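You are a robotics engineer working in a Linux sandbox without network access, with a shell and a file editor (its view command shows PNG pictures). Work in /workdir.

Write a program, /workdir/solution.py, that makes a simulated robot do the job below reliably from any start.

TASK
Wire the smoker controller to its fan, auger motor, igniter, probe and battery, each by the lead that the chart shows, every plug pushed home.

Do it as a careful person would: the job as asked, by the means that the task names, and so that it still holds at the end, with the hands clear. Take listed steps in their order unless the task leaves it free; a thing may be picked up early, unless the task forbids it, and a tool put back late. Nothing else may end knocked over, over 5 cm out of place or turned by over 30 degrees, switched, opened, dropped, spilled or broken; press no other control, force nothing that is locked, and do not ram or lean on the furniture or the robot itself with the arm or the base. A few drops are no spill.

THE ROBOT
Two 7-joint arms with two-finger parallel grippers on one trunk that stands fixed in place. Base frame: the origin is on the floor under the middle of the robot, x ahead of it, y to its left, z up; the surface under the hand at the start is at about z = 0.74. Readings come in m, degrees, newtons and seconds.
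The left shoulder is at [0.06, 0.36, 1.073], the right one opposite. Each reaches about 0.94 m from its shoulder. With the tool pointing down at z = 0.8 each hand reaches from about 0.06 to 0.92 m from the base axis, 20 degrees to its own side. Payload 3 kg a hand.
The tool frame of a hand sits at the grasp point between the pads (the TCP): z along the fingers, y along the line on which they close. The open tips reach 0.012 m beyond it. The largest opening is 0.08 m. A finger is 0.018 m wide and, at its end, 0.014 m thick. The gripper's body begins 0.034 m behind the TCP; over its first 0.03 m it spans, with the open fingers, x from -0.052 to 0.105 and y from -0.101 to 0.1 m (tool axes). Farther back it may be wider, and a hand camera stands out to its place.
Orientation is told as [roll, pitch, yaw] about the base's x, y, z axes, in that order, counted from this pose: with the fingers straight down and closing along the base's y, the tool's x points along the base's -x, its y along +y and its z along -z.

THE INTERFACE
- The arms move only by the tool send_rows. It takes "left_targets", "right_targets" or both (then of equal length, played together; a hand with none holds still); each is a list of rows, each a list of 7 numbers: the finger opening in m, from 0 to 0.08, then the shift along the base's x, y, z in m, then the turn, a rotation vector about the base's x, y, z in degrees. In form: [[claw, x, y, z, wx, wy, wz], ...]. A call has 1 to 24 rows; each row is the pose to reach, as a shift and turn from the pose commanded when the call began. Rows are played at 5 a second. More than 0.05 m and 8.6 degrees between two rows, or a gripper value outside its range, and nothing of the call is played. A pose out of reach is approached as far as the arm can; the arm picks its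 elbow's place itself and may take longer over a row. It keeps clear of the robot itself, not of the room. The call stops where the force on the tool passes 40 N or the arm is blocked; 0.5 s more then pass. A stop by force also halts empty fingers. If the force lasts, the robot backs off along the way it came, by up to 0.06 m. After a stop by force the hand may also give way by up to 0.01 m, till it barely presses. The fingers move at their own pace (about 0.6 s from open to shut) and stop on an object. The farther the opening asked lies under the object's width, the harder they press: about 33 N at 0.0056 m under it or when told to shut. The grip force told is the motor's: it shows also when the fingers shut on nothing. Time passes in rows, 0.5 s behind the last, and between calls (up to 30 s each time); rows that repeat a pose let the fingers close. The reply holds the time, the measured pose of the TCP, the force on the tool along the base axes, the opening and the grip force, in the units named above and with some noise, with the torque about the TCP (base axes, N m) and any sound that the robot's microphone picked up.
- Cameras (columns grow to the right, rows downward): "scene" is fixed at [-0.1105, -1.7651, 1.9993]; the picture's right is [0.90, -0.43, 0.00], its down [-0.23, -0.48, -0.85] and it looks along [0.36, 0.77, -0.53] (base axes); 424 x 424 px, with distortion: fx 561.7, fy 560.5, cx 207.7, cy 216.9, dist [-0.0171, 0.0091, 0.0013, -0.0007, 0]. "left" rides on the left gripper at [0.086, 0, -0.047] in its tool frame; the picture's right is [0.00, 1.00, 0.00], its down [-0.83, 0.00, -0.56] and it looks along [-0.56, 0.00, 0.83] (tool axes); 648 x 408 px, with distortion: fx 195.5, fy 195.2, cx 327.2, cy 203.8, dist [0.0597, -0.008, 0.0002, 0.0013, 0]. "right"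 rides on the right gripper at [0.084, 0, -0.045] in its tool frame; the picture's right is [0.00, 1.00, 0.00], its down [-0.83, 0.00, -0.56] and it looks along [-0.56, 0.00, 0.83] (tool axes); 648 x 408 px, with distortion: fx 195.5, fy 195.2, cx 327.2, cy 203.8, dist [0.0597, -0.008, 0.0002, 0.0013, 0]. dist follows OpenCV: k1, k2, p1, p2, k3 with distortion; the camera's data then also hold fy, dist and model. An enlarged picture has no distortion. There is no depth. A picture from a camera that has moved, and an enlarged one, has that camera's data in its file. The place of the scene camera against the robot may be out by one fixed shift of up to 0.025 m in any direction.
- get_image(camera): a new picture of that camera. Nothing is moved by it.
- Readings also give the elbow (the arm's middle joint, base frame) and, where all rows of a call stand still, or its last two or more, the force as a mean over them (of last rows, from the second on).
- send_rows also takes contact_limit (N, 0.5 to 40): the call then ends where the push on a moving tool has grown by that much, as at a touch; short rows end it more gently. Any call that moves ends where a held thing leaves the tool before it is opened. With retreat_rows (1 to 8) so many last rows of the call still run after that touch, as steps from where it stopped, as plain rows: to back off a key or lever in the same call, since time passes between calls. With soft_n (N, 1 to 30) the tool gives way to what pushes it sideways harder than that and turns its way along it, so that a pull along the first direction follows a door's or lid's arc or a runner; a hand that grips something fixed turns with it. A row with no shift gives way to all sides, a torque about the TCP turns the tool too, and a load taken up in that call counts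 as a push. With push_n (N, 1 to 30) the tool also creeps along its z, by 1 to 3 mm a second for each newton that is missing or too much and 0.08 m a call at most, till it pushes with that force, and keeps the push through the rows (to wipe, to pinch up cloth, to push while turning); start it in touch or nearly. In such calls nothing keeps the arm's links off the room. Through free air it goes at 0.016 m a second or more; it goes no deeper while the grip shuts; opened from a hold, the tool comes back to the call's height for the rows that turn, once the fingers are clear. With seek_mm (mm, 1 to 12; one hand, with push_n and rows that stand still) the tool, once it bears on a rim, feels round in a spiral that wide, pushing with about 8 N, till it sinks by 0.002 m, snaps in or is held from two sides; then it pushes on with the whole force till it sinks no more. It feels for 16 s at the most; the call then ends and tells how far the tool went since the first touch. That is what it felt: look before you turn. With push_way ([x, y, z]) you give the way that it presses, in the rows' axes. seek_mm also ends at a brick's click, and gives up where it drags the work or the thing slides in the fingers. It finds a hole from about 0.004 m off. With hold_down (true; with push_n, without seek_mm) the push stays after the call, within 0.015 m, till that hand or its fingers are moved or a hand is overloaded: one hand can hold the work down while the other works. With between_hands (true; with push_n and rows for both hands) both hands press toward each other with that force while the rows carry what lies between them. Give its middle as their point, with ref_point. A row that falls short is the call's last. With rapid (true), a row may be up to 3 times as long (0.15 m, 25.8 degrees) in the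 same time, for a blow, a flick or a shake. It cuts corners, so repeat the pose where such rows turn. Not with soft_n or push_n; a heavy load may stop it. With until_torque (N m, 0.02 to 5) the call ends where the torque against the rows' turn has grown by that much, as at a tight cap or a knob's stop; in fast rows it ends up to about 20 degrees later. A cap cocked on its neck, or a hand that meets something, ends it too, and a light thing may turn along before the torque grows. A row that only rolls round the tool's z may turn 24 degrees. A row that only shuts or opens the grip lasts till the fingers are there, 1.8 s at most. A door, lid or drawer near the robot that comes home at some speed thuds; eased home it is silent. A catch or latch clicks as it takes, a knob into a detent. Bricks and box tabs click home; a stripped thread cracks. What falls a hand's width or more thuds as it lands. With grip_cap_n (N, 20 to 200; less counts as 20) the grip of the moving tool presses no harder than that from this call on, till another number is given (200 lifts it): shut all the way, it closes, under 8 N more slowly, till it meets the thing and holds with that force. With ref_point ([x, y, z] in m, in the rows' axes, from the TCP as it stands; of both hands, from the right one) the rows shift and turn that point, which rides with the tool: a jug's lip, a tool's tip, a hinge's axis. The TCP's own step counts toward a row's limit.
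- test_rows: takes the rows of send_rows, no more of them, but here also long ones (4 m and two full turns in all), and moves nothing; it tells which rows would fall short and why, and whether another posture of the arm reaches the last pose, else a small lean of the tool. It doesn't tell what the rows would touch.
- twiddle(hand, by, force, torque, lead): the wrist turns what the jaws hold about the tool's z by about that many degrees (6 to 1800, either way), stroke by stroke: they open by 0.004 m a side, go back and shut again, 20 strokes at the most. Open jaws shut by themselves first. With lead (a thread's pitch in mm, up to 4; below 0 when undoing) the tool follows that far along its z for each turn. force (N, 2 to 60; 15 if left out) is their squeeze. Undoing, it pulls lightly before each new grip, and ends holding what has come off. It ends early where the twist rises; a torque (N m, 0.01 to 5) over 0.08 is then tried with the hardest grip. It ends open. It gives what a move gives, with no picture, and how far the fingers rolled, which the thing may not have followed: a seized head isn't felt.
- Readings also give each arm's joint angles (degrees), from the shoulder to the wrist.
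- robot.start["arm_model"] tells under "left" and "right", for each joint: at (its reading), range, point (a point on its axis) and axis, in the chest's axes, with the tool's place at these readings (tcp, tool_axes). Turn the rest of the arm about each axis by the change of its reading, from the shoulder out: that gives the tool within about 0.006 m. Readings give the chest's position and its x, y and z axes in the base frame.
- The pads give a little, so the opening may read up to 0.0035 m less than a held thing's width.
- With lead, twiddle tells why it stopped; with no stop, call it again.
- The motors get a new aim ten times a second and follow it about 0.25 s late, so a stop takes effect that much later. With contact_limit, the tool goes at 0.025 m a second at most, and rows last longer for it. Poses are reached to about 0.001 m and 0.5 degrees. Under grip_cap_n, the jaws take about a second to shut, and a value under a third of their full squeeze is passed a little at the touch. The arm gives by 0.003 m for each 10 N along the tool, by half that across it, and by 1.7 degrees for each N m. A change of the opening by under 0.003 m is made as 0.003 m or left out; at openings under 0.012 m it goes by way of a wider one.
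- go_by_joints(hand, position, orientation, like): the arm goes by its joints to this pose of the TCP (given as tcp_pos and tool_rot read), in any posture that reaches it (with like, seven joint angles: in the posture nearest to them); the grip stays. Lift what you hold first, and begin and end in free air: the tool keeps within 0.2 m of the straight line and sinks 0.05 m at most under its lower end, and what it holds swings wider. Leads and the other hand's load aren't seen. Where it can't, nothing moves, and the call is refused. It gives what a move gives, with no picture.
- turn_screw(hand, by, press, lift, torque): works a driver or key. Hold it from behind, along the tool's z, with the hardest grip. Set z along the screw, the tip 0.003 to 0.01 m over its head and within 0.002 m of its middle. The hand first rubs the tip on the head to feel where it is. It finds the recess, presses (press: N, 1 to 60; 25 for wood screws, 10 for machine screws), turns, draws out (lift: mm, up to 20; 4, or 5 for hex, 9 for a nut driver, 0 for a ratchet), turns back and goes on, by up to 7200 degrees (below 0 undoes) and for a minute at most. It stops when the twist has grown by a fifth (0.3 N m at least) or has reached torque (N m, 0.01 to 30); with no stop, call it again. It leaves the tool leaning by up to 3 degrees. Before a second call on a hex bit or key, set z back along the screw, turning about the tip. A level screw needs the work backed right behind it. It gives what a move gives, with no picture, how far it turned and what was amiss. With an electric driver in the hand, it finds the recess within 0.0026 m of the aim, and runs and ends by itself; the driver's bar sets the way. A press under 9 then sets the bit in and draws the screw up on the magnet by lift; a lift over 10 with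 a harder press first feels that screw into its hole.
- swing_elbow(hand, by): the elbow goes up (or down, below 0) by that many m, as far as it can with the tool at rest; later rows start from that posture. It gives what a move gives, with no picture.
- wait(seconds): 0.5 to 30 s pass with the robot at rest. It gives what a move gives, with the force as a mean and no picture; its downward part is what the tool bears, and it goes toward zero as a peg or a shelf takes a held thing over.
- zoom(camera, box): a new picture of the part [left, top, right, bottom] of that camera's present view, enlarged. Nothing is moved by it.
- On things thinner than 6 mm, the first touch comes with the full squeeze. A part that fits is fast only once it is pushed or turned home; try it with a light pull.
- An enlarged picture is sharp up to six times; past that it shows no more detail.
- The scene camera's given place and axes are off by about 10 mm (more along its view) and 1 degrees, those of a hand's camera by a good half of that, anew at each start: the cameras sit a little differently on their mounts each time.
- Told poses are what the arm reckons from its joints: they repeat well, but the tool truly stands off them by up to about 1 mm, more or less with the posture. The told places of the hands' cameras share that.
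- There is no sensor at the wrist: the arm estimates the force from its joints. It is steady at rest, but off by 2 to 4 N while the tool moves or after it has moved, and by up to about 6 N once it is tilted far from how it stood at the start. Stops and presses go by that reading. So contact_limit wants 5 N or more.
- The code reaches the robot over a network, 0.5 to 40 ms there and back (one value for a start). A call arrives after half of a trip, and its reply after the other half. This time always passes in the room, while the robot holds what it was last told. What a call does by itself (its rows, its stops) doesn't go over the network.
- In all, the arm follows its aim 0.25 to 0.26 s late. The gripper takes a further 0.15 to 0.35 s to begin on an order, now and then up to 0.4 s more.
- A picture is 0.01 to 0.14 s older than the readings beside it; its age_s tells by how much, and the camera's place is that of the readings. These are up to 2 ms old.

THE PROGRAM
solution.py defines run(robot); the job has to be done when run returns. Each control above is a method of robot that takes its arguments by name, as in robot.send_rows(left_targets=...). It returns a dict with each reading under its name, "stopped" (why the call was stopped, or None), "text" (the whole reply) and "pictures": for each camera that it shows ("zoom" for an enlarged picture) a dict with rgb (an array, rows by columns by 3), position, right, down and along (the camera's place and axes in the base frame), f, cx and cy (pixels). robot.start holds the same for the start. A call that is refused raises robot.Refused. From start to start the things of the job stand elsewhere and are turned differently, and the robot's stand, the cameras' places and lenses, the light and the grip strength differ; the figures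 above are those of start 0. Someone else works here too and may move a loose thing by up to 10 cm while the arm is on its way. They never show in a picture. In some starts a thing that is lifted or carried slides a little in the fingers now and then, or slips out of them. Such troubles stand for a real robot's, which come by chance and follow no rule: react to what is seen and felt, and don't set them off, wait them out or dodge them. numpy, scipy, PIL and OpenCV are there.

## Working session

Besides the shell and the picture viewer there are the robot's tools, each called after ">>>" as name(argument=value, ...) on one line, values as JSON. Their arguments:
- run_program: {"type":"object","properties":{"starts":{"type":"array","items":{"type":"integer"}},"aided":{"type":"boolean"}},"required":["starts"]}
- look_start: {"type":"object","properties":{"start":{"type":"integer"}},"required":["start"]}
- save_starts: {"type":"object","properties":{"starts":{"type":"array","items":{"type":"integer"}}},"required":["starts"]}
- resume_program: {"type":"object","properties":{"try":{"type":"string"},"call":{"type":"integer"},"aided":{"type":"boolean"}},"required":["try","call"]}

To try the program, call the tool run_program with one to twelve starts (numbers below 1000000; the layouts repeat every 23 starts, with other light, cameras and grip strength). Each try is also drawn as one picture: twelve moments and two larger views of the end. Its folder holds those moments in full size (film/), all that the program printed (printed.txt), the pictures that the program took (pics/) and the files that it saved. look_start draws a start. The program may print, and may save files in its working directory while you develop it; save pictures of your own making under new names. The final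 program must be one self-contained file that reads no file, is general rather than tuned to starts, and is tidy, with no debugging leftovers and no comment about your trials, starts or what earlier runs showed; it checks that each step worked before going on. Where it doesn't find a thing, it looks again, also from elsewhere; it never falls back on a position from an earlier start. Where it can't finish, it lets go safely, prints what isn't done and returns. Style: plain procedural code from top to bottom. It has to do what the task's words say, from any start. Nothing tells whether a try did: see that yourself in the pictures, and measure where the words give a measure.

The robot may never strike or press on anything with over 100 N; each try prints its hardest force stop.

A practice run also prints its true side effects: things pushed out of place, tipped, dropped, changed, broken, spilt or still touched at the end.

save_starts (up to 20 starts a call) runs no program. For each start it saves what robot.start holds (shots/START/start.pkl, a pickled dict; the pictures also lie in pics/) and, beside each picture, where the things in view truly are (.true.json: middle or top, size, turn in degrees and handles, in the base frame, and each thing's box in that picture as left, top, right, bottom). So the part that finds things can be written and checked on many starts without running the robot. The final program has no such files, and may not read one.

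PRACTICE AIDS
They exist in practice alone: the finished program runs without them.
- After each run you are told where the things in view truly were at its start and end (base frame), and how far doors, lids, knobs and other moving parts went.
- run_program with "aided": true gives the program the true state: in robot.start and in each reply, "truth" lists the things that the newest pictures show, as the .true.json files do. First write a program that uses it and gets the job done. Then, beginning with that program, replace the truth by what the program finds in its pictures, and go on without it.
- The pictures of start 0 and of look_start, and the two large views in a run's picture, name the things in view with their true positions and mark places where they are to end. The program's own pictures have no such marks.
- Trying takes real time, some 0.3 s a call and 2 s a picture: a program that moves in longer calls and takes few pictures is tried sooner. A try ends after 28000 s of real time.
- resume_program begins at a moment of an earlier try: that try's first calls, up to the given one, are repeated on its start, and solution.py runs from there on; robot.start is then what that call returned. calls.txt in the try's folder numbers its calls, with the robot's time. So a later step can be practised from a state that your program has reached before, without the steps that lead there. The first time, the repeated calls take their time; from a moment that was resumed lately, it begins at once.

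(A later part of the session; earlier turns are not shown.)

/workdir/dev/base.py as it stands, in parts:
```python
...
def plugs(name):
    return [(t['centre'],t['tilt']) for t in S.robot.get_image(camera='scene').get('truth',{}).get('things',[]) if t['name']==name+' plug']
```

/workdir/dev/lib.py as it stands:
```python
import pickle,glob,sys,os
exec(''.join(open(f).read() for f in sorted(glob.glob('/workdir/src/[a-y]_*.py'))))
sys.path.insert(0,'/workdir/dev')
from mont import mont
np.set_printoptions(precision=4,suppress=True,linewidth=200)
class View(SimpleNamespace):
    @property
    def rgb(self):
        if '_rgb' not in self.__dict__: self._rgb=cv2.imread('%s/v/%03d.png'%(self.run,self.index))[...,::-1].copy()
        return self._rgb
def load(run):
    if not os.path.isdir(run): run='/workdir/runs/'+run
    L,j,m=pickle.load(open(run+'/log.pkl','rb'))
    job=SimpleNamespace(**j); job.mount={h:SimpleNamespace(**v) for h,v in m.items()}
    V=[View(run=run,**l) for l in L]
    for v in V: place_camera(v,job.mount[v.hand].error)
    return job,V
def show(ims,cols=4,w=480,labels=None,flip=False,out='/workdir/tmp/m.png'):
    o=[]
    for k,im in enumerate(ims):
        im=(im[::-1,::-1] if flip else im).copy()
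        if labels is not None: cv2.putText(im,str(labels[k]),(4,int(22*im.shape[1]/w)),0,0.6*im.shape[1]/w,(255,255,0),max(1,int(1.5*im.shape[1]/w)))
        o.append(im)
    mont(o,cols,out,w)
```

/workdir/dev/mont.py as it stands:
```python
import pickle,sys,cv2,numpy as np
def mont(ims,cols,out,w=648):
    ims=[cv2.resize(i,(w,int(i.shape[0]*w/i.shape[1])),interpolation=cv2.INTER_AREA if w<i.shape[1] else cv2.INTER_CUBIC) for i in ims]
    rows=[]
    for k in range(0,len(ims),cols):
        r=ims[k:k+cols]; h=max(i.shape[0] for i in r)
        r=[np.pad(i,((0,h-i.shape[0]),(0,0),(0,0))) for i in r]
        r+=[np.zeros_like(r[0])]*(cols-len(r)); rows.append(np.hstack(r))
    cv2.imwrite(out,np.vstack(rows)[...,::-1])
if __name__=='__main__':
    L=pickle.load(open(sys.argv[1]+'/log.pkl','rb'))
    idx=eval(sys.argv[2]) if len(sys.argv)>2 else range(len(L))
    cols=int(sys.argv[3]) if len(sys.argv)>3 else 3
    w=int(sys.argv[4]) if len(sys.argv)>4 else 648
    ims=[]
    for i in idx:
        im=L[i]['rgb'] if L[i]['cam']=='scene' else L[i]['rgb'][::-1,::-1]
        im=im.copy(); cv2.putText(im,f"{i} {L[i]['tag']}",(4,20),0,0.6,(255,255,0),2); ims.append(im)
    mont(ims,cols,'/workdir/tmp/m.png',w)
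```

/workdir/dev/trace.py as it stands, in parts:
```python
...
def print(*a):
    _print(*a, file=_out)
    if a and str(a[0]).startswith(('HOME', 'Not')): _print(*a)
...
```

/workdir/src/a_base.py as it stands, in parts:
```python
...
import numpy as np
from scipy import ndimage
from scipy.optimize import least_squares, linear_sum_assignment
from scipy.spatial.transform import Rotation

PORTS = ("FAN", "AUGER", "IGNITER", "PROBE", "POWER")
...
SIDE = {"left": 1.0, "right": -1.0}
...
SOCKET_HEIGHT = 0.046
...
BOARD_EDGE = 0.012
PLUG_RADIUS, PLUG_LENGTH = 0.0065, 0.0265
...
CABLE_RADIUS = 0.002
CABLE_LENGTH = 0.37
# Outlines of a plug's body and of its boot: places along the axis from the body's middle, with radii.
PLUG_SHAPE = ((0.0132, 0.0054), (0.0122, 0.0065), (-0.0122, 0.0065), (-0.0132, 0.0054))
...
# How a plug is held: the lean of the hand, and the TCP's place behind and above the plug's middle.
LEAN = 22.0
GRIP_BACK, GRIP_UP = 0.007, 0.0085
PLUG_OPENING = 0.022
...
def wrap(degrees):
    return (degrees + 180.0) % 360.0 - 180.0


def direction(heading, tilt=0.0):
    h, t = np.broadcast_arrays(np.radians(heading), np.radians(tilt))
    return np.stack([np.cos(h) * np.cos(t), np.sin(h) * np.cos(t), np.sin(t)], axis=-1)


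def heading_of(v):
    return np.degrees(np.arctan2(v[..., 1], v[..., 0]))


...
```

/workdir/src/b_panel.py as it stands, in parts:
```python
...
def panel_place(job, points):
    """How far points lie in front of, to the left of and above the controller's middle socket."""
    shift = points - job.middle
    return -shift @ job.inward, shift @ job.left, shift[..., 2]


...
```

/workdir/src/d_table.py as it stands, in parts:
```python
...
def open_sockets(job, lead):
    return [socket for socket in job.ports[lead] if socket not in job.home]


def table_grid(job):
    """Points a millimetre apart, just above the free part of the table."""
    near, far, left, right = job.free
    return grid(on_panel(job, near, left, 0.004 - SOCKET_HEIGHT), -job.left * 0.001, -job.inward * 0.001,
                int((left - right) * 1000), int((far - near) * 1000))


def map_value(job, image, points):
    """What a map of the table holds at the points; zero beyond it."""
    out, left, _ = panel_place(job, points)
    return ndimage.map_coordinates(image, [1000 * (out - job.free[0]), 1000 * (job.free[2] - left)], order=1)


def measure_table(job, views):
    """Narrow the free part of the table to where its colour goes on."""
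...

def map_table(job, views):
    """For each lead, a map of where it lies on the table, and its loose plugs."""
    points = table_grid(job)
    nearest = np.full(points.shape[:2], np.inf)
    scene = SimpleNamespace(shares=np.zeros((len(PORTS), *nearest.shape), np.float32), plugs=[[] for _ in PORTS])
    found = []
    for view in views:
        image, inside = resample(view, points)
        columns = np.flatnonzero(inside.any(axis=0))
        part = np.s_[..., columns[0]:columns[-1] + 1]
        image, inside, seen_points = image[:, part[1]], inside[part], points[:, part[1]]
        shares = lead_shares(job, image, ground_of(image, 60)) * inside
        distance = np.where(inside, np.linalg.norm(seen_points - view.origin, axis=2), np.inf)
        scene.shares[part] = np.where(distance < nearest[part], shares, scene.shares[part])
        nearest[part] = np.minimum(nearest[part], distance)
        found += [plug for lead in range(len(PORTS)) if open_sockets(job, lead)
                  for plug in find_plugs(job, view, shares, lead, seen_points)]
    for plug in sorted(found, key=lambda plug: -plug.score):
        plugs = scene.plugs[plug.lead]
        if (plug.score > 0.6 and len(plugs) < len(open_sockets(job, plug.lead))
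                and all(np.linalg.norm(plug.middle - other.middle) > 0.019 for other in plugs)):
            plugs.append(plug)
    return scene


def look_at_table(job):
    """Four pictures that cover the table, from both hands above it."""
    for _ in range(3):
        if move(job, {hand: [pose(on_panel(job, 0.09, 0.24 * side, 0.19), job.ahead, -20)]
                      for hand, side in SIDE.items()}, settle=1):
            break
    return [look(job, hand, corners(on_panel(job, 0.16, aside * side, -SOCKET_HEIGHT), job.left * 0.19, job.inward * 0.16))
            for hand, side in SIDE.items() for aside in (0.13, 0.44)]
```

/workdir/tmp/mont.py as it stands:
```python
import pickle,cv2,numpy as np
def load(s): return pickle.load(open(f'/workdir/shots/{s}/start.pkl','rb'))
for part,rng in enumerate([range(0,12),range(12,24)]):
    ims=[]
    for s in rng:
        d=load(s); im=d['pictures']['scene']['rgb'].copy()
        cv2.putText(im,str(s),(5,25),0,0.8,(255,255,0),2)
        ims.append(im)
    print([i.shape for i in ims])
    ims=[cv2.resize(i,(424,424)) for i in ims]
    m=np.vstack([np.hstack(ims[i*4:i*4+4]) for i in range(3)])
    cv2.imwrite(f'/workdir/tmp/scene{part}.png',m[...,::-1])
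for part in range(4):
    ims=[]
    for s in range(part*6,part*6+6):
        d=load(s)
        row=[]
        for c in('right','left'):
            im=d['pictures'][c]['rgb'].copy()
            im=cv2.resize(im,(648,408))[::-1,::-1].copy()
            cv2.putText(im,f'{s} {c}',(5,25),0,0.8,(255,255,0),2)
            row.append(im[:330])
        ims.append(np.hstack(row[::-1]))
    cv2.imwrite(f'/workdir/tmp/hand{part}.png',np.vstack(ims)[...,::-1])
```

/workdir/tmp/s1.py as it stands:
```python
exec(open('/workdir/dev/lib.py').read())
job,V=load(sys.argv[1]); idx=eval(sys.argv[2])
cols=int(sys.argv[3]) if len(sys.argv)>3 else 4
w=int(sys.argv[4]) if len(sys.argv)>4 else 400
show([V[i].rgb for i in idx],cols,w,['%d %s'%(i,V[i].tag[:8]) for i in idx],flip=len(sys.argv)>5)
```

View /workdir/tmp/m.png

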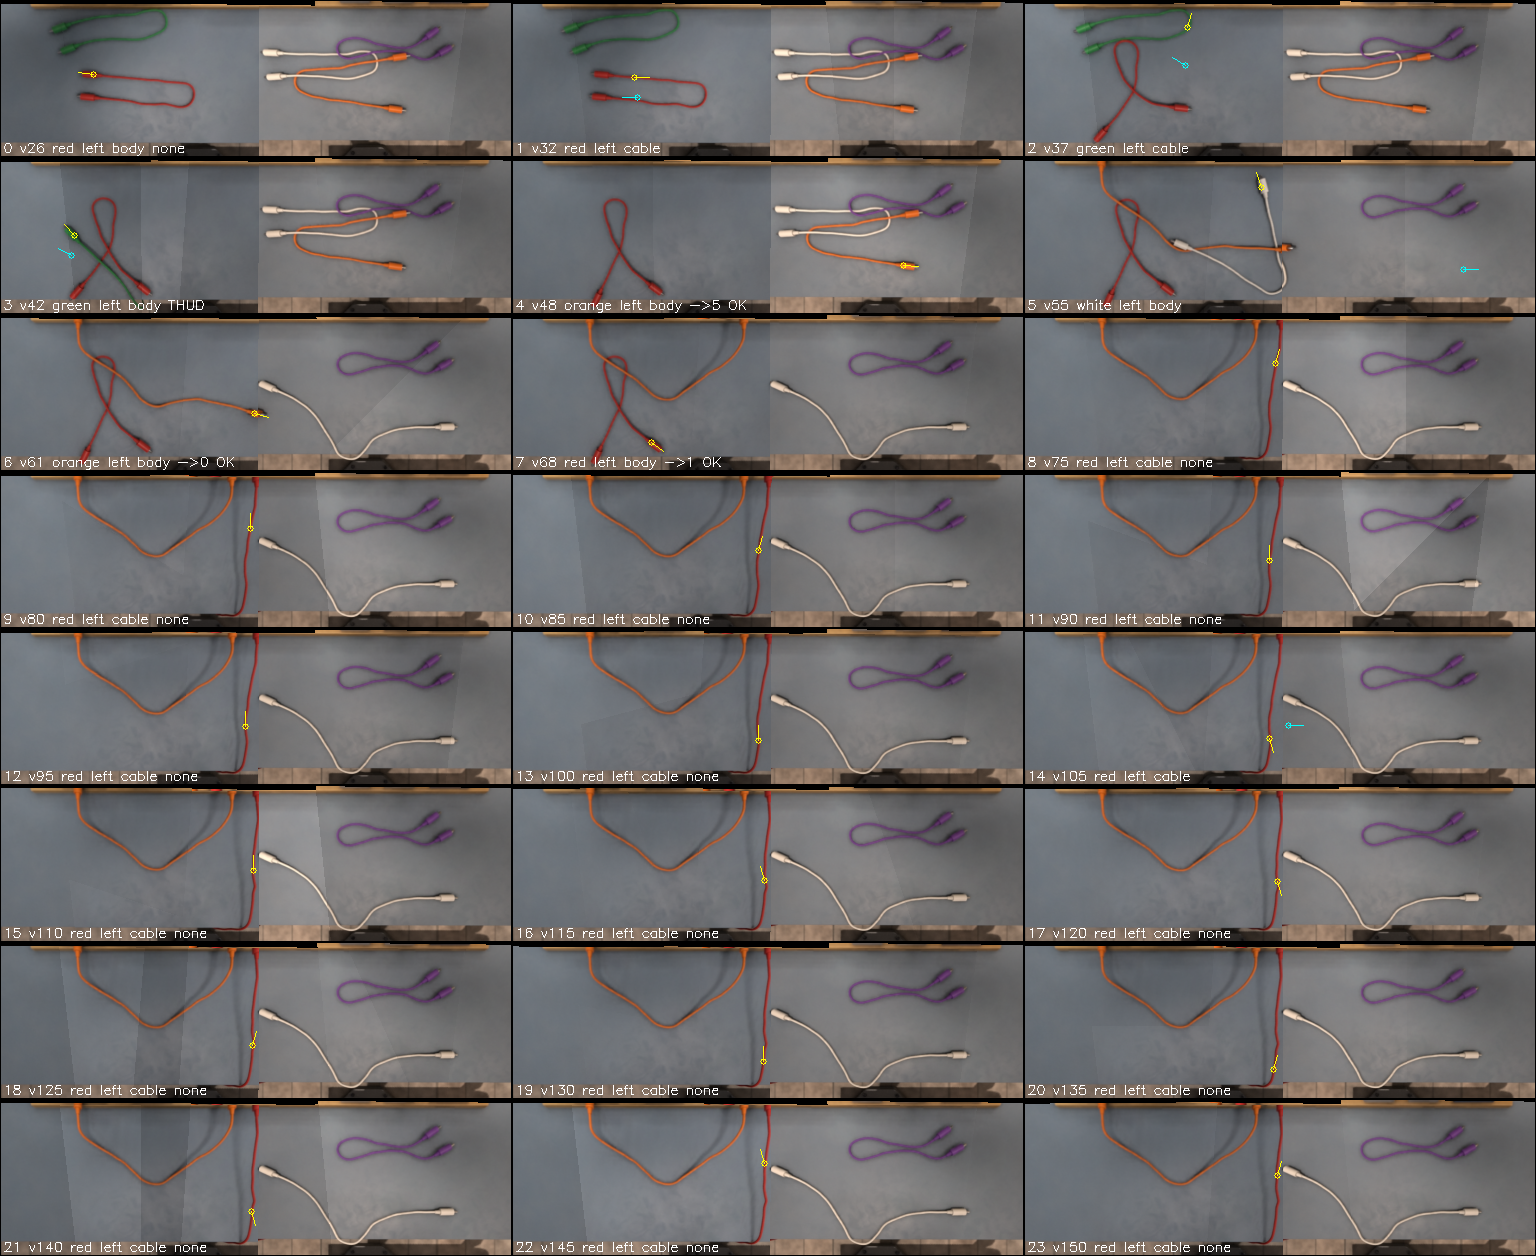

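```bash
cd /workdir; grep -m1 -B3 -A3 "#45 " runs/012_start17/trace.txt | cut -c1-200; sed -n 43,47p runs/012_start17/calls.txt | cut -c1-400; echo; sed -n 158,162p runs/012_start2/calls.txt | cut -c1-400; python3 - <<'E'
exec(open('/workdir/dev/lib.py').read())
ims=[]
for r,idx in (('012_start17',[30,31]),('012_start2',[63]),('012_start13',[89,90,128,160])):
    job,V=load(r); ims+=[V[i].rgb for i in idx]
    for i in idx: print(r,i,V[i].aim)
show(ims,4,400)
E
```

```text
SURVEY #39 v26 t22 lead orange home [] o(0.102 -0.275 h-84) o(0.205 -0.267 h-96) r(0.136 +0.342 h84) r(0.181 +0.346 h84) p(0.056 -0.338 h-54) p(0.090 -0.364 h-60) g(0.044 +0.402 h108) g(0.086 +0.386 h
 take make_room red left body (0.137 +0.335 h84) cost 0.07 v30
   fit2 dz 1.8 tilt 4 score 0.98
   !! #45 t32 stopped in row 4 (left hand): the force on the tool passed its limit at 40 N (the readings are from after the stop); the commanded pose is n []
   move failed take {'left': array([-1., -0.,  3., -0.,  0., -0.])}
   -> None
SURVEY #52 v32 t38 lead orange home [] o(0.101 -0.274 h-78) o(0.205 -0.268 h-96) r(0.136 +0.342 h84) r(0.181 +0.346 h84) p(0.054 -0.340 h-54) p(0.090 -0.363 h-60) g(0.044 +0.403 h108) g(0.086 +0.387 h
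43 28.9 s zoom
44 30.4 s send_rows
45 31.8 s send_rows
46 33.2 s send_rows
47 35.2 s send_rows

158 185.1 s send_rows
159 186.4 s send_rows
160 188.0 s send_rows
161 189.3 s send_rows
162 191.2 s send_rows
012_start17 30 [ 0.6536  0.4827  0.9182 83.9783 22.      0.    ]
012_start17 31 [ 0.6539  0.4802  0.8082 84.6667 22.      0.    ]
012_start2 63 [  0.6268   0.1781   0.9201 -75.      22.       0.    ]
012_start13 89 [  0.5837   0.1046   0.9196 -30.1307  22.       0.    ]
012_start13 90 [  0.5887   0.1013   0.8096 -28.0875  22.       0.    ]
012_start13 128 [ 0.6704  0.0089  0.9196 77.8693 22.      0.    ]
012_start13 160 [  0.6536  -0.0746   0.9196 -96.1307  22.       0.    ]
```

View /workdir/tmp/m.png

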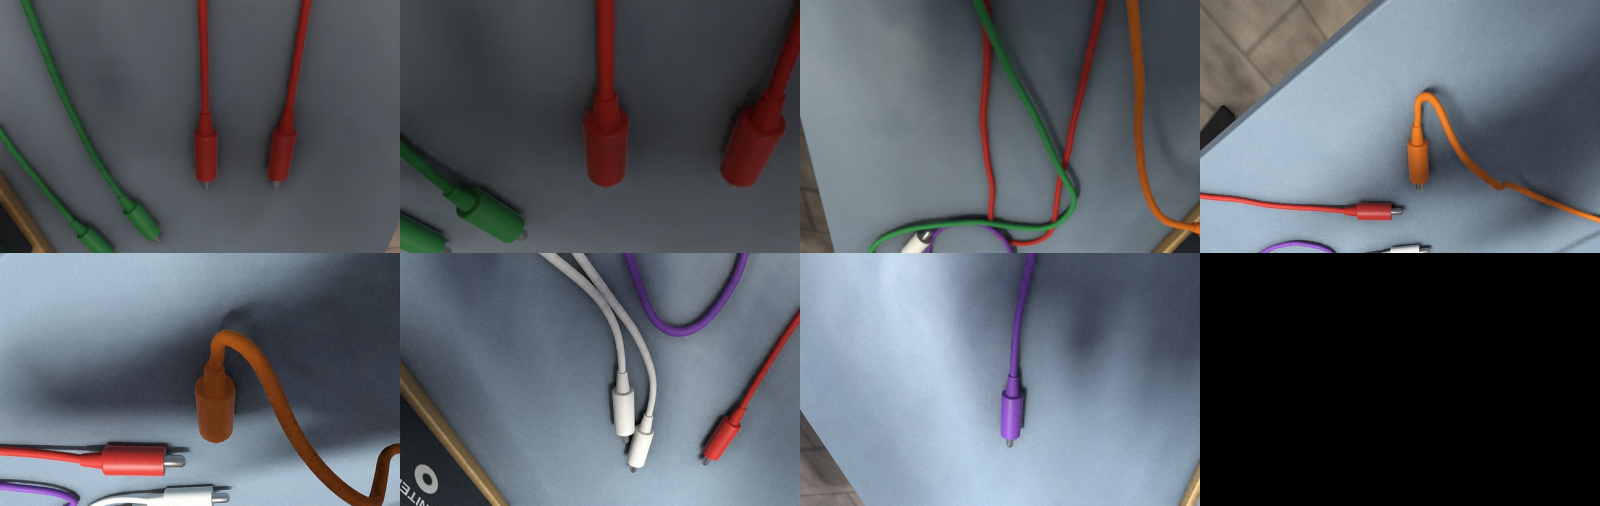

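```bash
cd /workdir; cp -r src src_v1
python3 - <<'E'
import re
p='/workdir/src/a_base.py'; s=open(p).read()
s=s.replace("""from scipy import ndimage
from scipy.optimize import least_squares, linear_sum_assignment
from scipy.spatial.transform import Rotation
""","""from scipy import ndimage, sparse
from scipy.optimize import least_squares, linear_sum_assignment
from scipy.sparse.csgraph import connected_components, dijkstra
from scipy.spatial import cKDTree
from scipy.spatial.transform import Rotation
""")
s=s.replace("CABLE_LENGTH = 0.37\n","LEG = 0.2  # from a plug's middle to the bend halfway along its lead\n")
s=s.replace("LEAN = 22.0\nGRIP_BACK, GRIP_UP = 0.007, 0.0085","LEAN = 24.0\nGRIP_BACK, GRIP_UP = 0.011, 0.0085")
open(p,'w').write(s)
p='/workdir/src/d_table.py'; s=open(p).read()
old=s[s.index("def map_table"):s.index("def look_at_table")]
new='''def lead_graph(job, scene, lead):
    """Points on a lead, and the lengths between neighbours; a gap that no other lead fills counts as longer."""
    seen = cv2.blur(scene.shares[lead], (3, 3))[::2, ::2] > 0.55
    points = table_grid(job)[::2, ::2][seen]
    if len(points) < 30:
        return points[:0], None
    first, second = cKDTree(points).query_pairs(0.02, output_type="ndarray").T
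    steps = points[second] - points[first]
    filled = np.min([map_value(job, scene.shares.max(axis=0), points[first] + part * steps) for part in (0.25, 0.5, 0.75)], axis=0)
    lengths = np.linalg.norm(steps, axis=1)
    lengths = lengths * (1 + 10 * lengths) * np.where(filled > 0.3, 1, 4)
    graph = sparse.csr_matrix((lengths, (first, second)), shape=(len(points),) * 2)
    pieces = connected_components(graph, directed=False)[1]
    kept = np.bincount(pieces)[pieces] >= 30
    return points[kept], graph[kept][:, kept]


def trace_lead(job, scene, lead):
    """How a lead lies: its points with their distances from its ends, its bend, and the way its legs point."""
    points, graph = lead_graph(job, scene, lead)
    if len(points) == 0:
        return None

    def from_place(place):
        gaps = np.linalg.norm((points - place)[:, :2], axis=1)
        distances, before = dijkstra(graph, directed=False, indices=np.argmin(gaps), return_predecessors=True)
        return distances + gaps.min(), before

    lie = SimpleNamespace(lead=lead, points=points, plugs=scene.plugs[lead], anchor=None)
    ends = [plug.middle for plug in lie.plugs]
    if len(open_sockets(job, lead)) == 1:
        lie.anchor = job.sockets[(set(job.ports[lead]) & job.home).pop()] - job.inward * PLUG_LENGTH / 2
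        lie.from_anchor, lie.before = from_place(lie.anchor)
        lie.from_plug = from_place(ends[0])[0] if ends else np.abs(2 * LEG - lie.from_anchor)
    else:
        ends = ends or [points[np.argmax(np.linalg.norm(points - points.mean(axis=0), axis=1))]]
        lie.from_plug = np.min([from_place(end)[0] for end in ends], axis=0)
        known = np.isfinite(lie.from_plug)
        half = min(lie.from_plug[known].max(), LEG * 1.15) if len(ends) == 2 else LEG
        lie.off_bend = np.abs(lie.from_plug - half)
        lie.bend = points[np.argmin(lie.off_bend)]
        lie.pointing = heading_of((np.mean(ends, axis=0) if len(ends) == 2 else points.mean(axis=0)) - lie.bend)
    return lie


def winding(job, lie, place, heading):
    """A heading at a place on a lead that is plugged in, counted on from its socket through all its curves."""
    index, path = np.argmin(np.linalg.norm((lie.points - place)[:, :2], axis=1)), []
    while index >= 0:
        if not path or np.linalg.norm(lie.points[index] - path[-1]) > 0.012:
            path.append(lie.points[index])
        index = lie.before[index]
    headings = np.r_[job.ahead + 180, heading_of(np.diff(path[::-1], axis=0)), heading]
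    return headings[0] + wrap(np.diff(headings)).sum()


def lies_on(scene, upper, lower):
    """Whether one lead hides a part of another."""
    disc = cv2.getStructuringElement(cv2.MORPH_ELLIPSE, (9, 9))
    own = np.uint8(scene.shares[lower] > 0.5)
    gaps = cv2.morphologyEx(cv2.dilate(own, np.ones((5, 5))), cv2.MORPH_CLOSE, disc)
    return (cv2.erode(gaps, np.ones((5, 5))) * (1 - own) * (scene.shares[upper] > 0.7)).sum() > 3


'''+old.replace("""            plugs.append(plug)
    return scene""","""            plugs.append(plug)
    scene.lies = [trace_lead(job, scene, lead) if open_sockets(job, lead) else None for lead in range(len(PORTS))]
    return scene""").replace("a map of where it lies on the table, and its loose plugs.","a map of where it lies on the table, its loose plugs and its course.")
s=s.replace(old,new)
open(p,'w').write(s)
E
cat > tmp/t20.py <<'E'
exec(open('/workdir/dev/lib.py').read())
import time
N='orpgw'
runs=sorted(glob.glob('/workdir/runs/009_*'))+sorted(glob.glob('/workdir/runs/008_*'))
for r in ['012_start0','012_start2','012_start13','012_start17']:
    job,V=load(r); job.home=set(); t=time.time()
    sc=map_table(job,V[26:30])
    print(r,'%.1fs'%(time.time()-t))
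    for l in sc.lies:
        print('  ',N[l.lead],len(l.points),len(l.plugs),'max %.3f'%l.from_plug[np.isfinite(l.from_plug)].max(),'inf',np.isinf(l.from_plug).sum(),'bend',np.round(panel_place(job,l.bend)[:2],3),'point %.0f'%l.pointing,'under',[N[u] for u in range(5) if u!=l.lead and lies_on(sc,u,l.lead)])
print([os.path.basename(r) for r in runs])
E
python3 tmp/t20.py
```

```text
012_start0 0.9s
   o 615 2 max 0.233 inf 0 bend [ 0.126 -0.146] point -109 under ['r']
   r 443 2 max 0.194 inf 0 bend [0.262 0.114] point 69 under ['o']
   p 435 2 max 0.243 inf 0 bend [ 0.112 -0.24 ] point -80 under []
   g 530 2 max 0.232 inf 0 bend [0.198 0.214] point 63 under []
   w 505 2 max 0.230 inf 0 bend [ 0.03  -0.208] point 96 under []
012_start2 1.0s
   o 664 2 max 0.229 inf 0 bend [ 0.046 -0.042] point -121 under ['r', 'p', 'w']
   r 635 2 max 0.232 inf 0 bend [0.106 0.006] point 111 under ['p']
   p 561 2 max 0.229 inf 0 bend [ 0.176 -0.136] point -69 under []
   g 560 2 max 0.225 inf 0 bend [0.126 0.18 ] point 92 under []
   w 499 2 max 0.231 inf 0 bend [ 0.056 -0.186] point 90 under []
012_start13 0.9s
   o 424 2 max 0.398 inf 0 bend [ 0.138 -0.064] point -122 under ['w']
   r 566 2 max 0.231 inf 0 bend [0.198 0.002] point 74 under []
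   p 558 2 max 0.233 inf 0 bend [ 0.172 -0.144] point -75 under []
   g 578 2 max 0.229 inf 0 bend [0.028 0.124] point 101 under []
   w 457 2 max 0.230 inf 0 bend [ 0.11  -0.226] point 99 under []
012_start17 1.1s
   o 718 2 max 0.228 inf 0 bend [ 0.146 -0.066] point -92 under ['r', 'w']
   r 630 2 max 0.232 inf 0 bend [0.176 0.136] point 85 under []
   p 428 2 max 0.227 inf 0 bend [ 0.096 -0.156] point -83 under []
   g 516 2 max 0.245 inf 0 bend [0.024 0.192] point 101 under []
   w 528 2 max 0.227 inf 0 bend [ 0.112 -0.232] point 91 under ['o']
['009_start11', '009_start13', '009_start14', '009_start16', '009_start17', '009_start19', '009_start2', '009_start21', '009_start3', '009_start4', '009_start7', '009_start9', '008_start0', '008_start1', '008_start5']
```

```bash
cd /workdir; sed -i 's/^LEG = 0.2 /LEG = 0.225 /' src/a_base.py; sed -i 's/LEG \* 1.15) if/LEG * 1.08) if/' src/d_table.py; cat tmp/t14.py | head -30
```

```text
exec(open('/workdir/dev/lib.py').read()); exec(open('/workdir/src/z_run.py').read())
import time
cols=np.array([[1.0595,0.578,0.2452],[0.8973,0.289,0.2839],[0.6054,0.3757,0.8968],[0.2973,0.7283,0.4387],[1.173,1.2023,1.2581]])
N='orpgw'
def pp(job,p):
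    o,l,u=panel_place(job,p[:3]); return '(%.3f %+.3f h%.0f)'%(o,l,p[3])
def take(job,scene,g):
    print('   take',N[g.lead],g.hand,'body' if g.by_body else 'cable %.2f %.3f'%(g.beyond,g.opening),pp(job,g.pose),'%.2f'%g.cost,end=' '); return g
def put_down(job,scene,g): print('place',pp(job,best_place(job,scene,g)),g.flip)
def plug_in(job,scene,g,s): print('socket',s)
for r in ['008_start0','009_start2','009_start17','009_start13']:
    job,V=load(r); job.colours=list(cols); job.table=job.middle[2]-SOCKET_HEIGHT; job.free=(BOARD_EDGE,0.34,0.7,-0.7)
    job.ports=[[0,5],[1,6],[3,7],[2,8],[4,9]]; job.home=set(); job.failed=[]; job.shoulder={h:np.array([0.06,0.36*s,1.073]) for h,s in SIDE.items()}
    views=[v for v in V if v.tag=='run'][2:]
    measure_table(job,views); t=time.time(); scene=map_table(job,views); print(r,'%.1f'%(time.time()-t),[ '%.3f'%np.sort(d[d<1])[-1] for d in [along_lead(job,scene,k,scene.plugs[k][0].middle).distance for k in range(5)]])
    for k in range(5):
        job.lead=k; t=time.time()
        if make_room(job,scene): pass
        advance(job,scene)
print(time.time()-t)
```

```bash
cd /workdir; cat > dev/scenes.py <<'E'
# helpers: initial scenes of logged runs
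exec(open('/workdir/dev/lib.py').read())
COLS=np.array([[1.0595,0.578,0.2452],[0.8973,0.289,0.2839],[0.6054,0.3757,0.8968],[0.2973,0.7283,0.4387],[1.173,1.2023,1.2581]])
RGB=np.array([[255,140,0],[255,30,30],[170,80,255],[30,200,60],[255,255,255]])
N='orpgw'
OLD=sorted(glob.glob('/workdir/runs/009_*'))+sorted(glob.glob('/workdir/runs/008_*'))
def first_scene(r):
    job,V=load(r); job.home=set(); job.failed=[]; job.lead=0
    if os.path.basename(r)[:3] in ('008','009'):
        job.colours=list(COLS); job.table=job.middle[2]-SOCKET_HEIGHT; job.free=(BOARD_EDGE,0.34,0.7,-0.7)
        job.ports=[[0,5],[1,6],[3,7],[2,8],[4,9]]; job.shoulder={h:np.array([0.06,0.36*s,1.073]) for h,s in SIDE.items()}
        views=[v for v in V if v.tag=='run'][2:]; measure_table(job,views)
    else: views=[v for v in V if v.tag in('look_at_table','<listcomp>')][-0:]; views=V[26:30]
    return job,map_table(job,views)
def px(job,p):
    o,l,_=panel_place(job,np.asarray(p)[...,:3]); return np.int32(np.stack([1000*(job.free[2]-l),1000*(o-job.free[0])],-1))
def draw(job,sc):
    im=np.clip(np.einsum('kij,kc->ijc',sc.shares,RGB),0,255).astype(np.uint8).copy()
    for l in sc.lies:
        if l is not None and l.anchor is None:
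            p=tuple(px(job,l.bend).tolist()); q=tuple(px(job,l.bend+0.05*direction(l.pointing)).tolist())
            cv2.circle(im,p,9,(255,255,0),2); cv2.line(im,p,q,(255,255,0),2)
    return im
def sheet(ims,cols,scale=0.5,out='/workdir/tmp/m.png'):
    H=max(i.shape[0] for i in ims); W=max(i.shape[1] for i in ims)
    ims=[np.pad(np.pad(i,((0,H-i.shape[0]),(0,W-i.shape[1]),(0,0))),((2,2),(2,2),(0,0)),constant_values=90) for i in ims]
    while len(ims)%cols: ims.append(ims[0]*0)
    big=np.vstack([np.hstack(ims[k:k+cols]) for k in range(0,len(ims),cols)])
    cv2.imwrite(out,cv2.resize(big,None,fx=scale,fy=scale,interpolation=cv2.INTER_AREA)[...,::-1])
E
cat > tmp/t21.py <<'E'
exec(open('/workdir/dev/scenes.py').read())
ims=[]
for r in OLD:
    job,sc=first_scene(r); im=draw(job,sc)
    t=os.path.basename(r)[9:]+' y%.2f '%job.middle[1]+' '.join(N[u]+'/'+N[l] for l in range(5) for u in range(5) if u!=l and lies_on(sc,u,l))
    im=im[:,130:-130].copy(); cv2.putText(im,t,(5,240),0,0.8,(255,255,255),2); ims.append(im)
sheet(ims,3,0.53)
E
python3 tmp/t21.py
```

```text
(no output)
```

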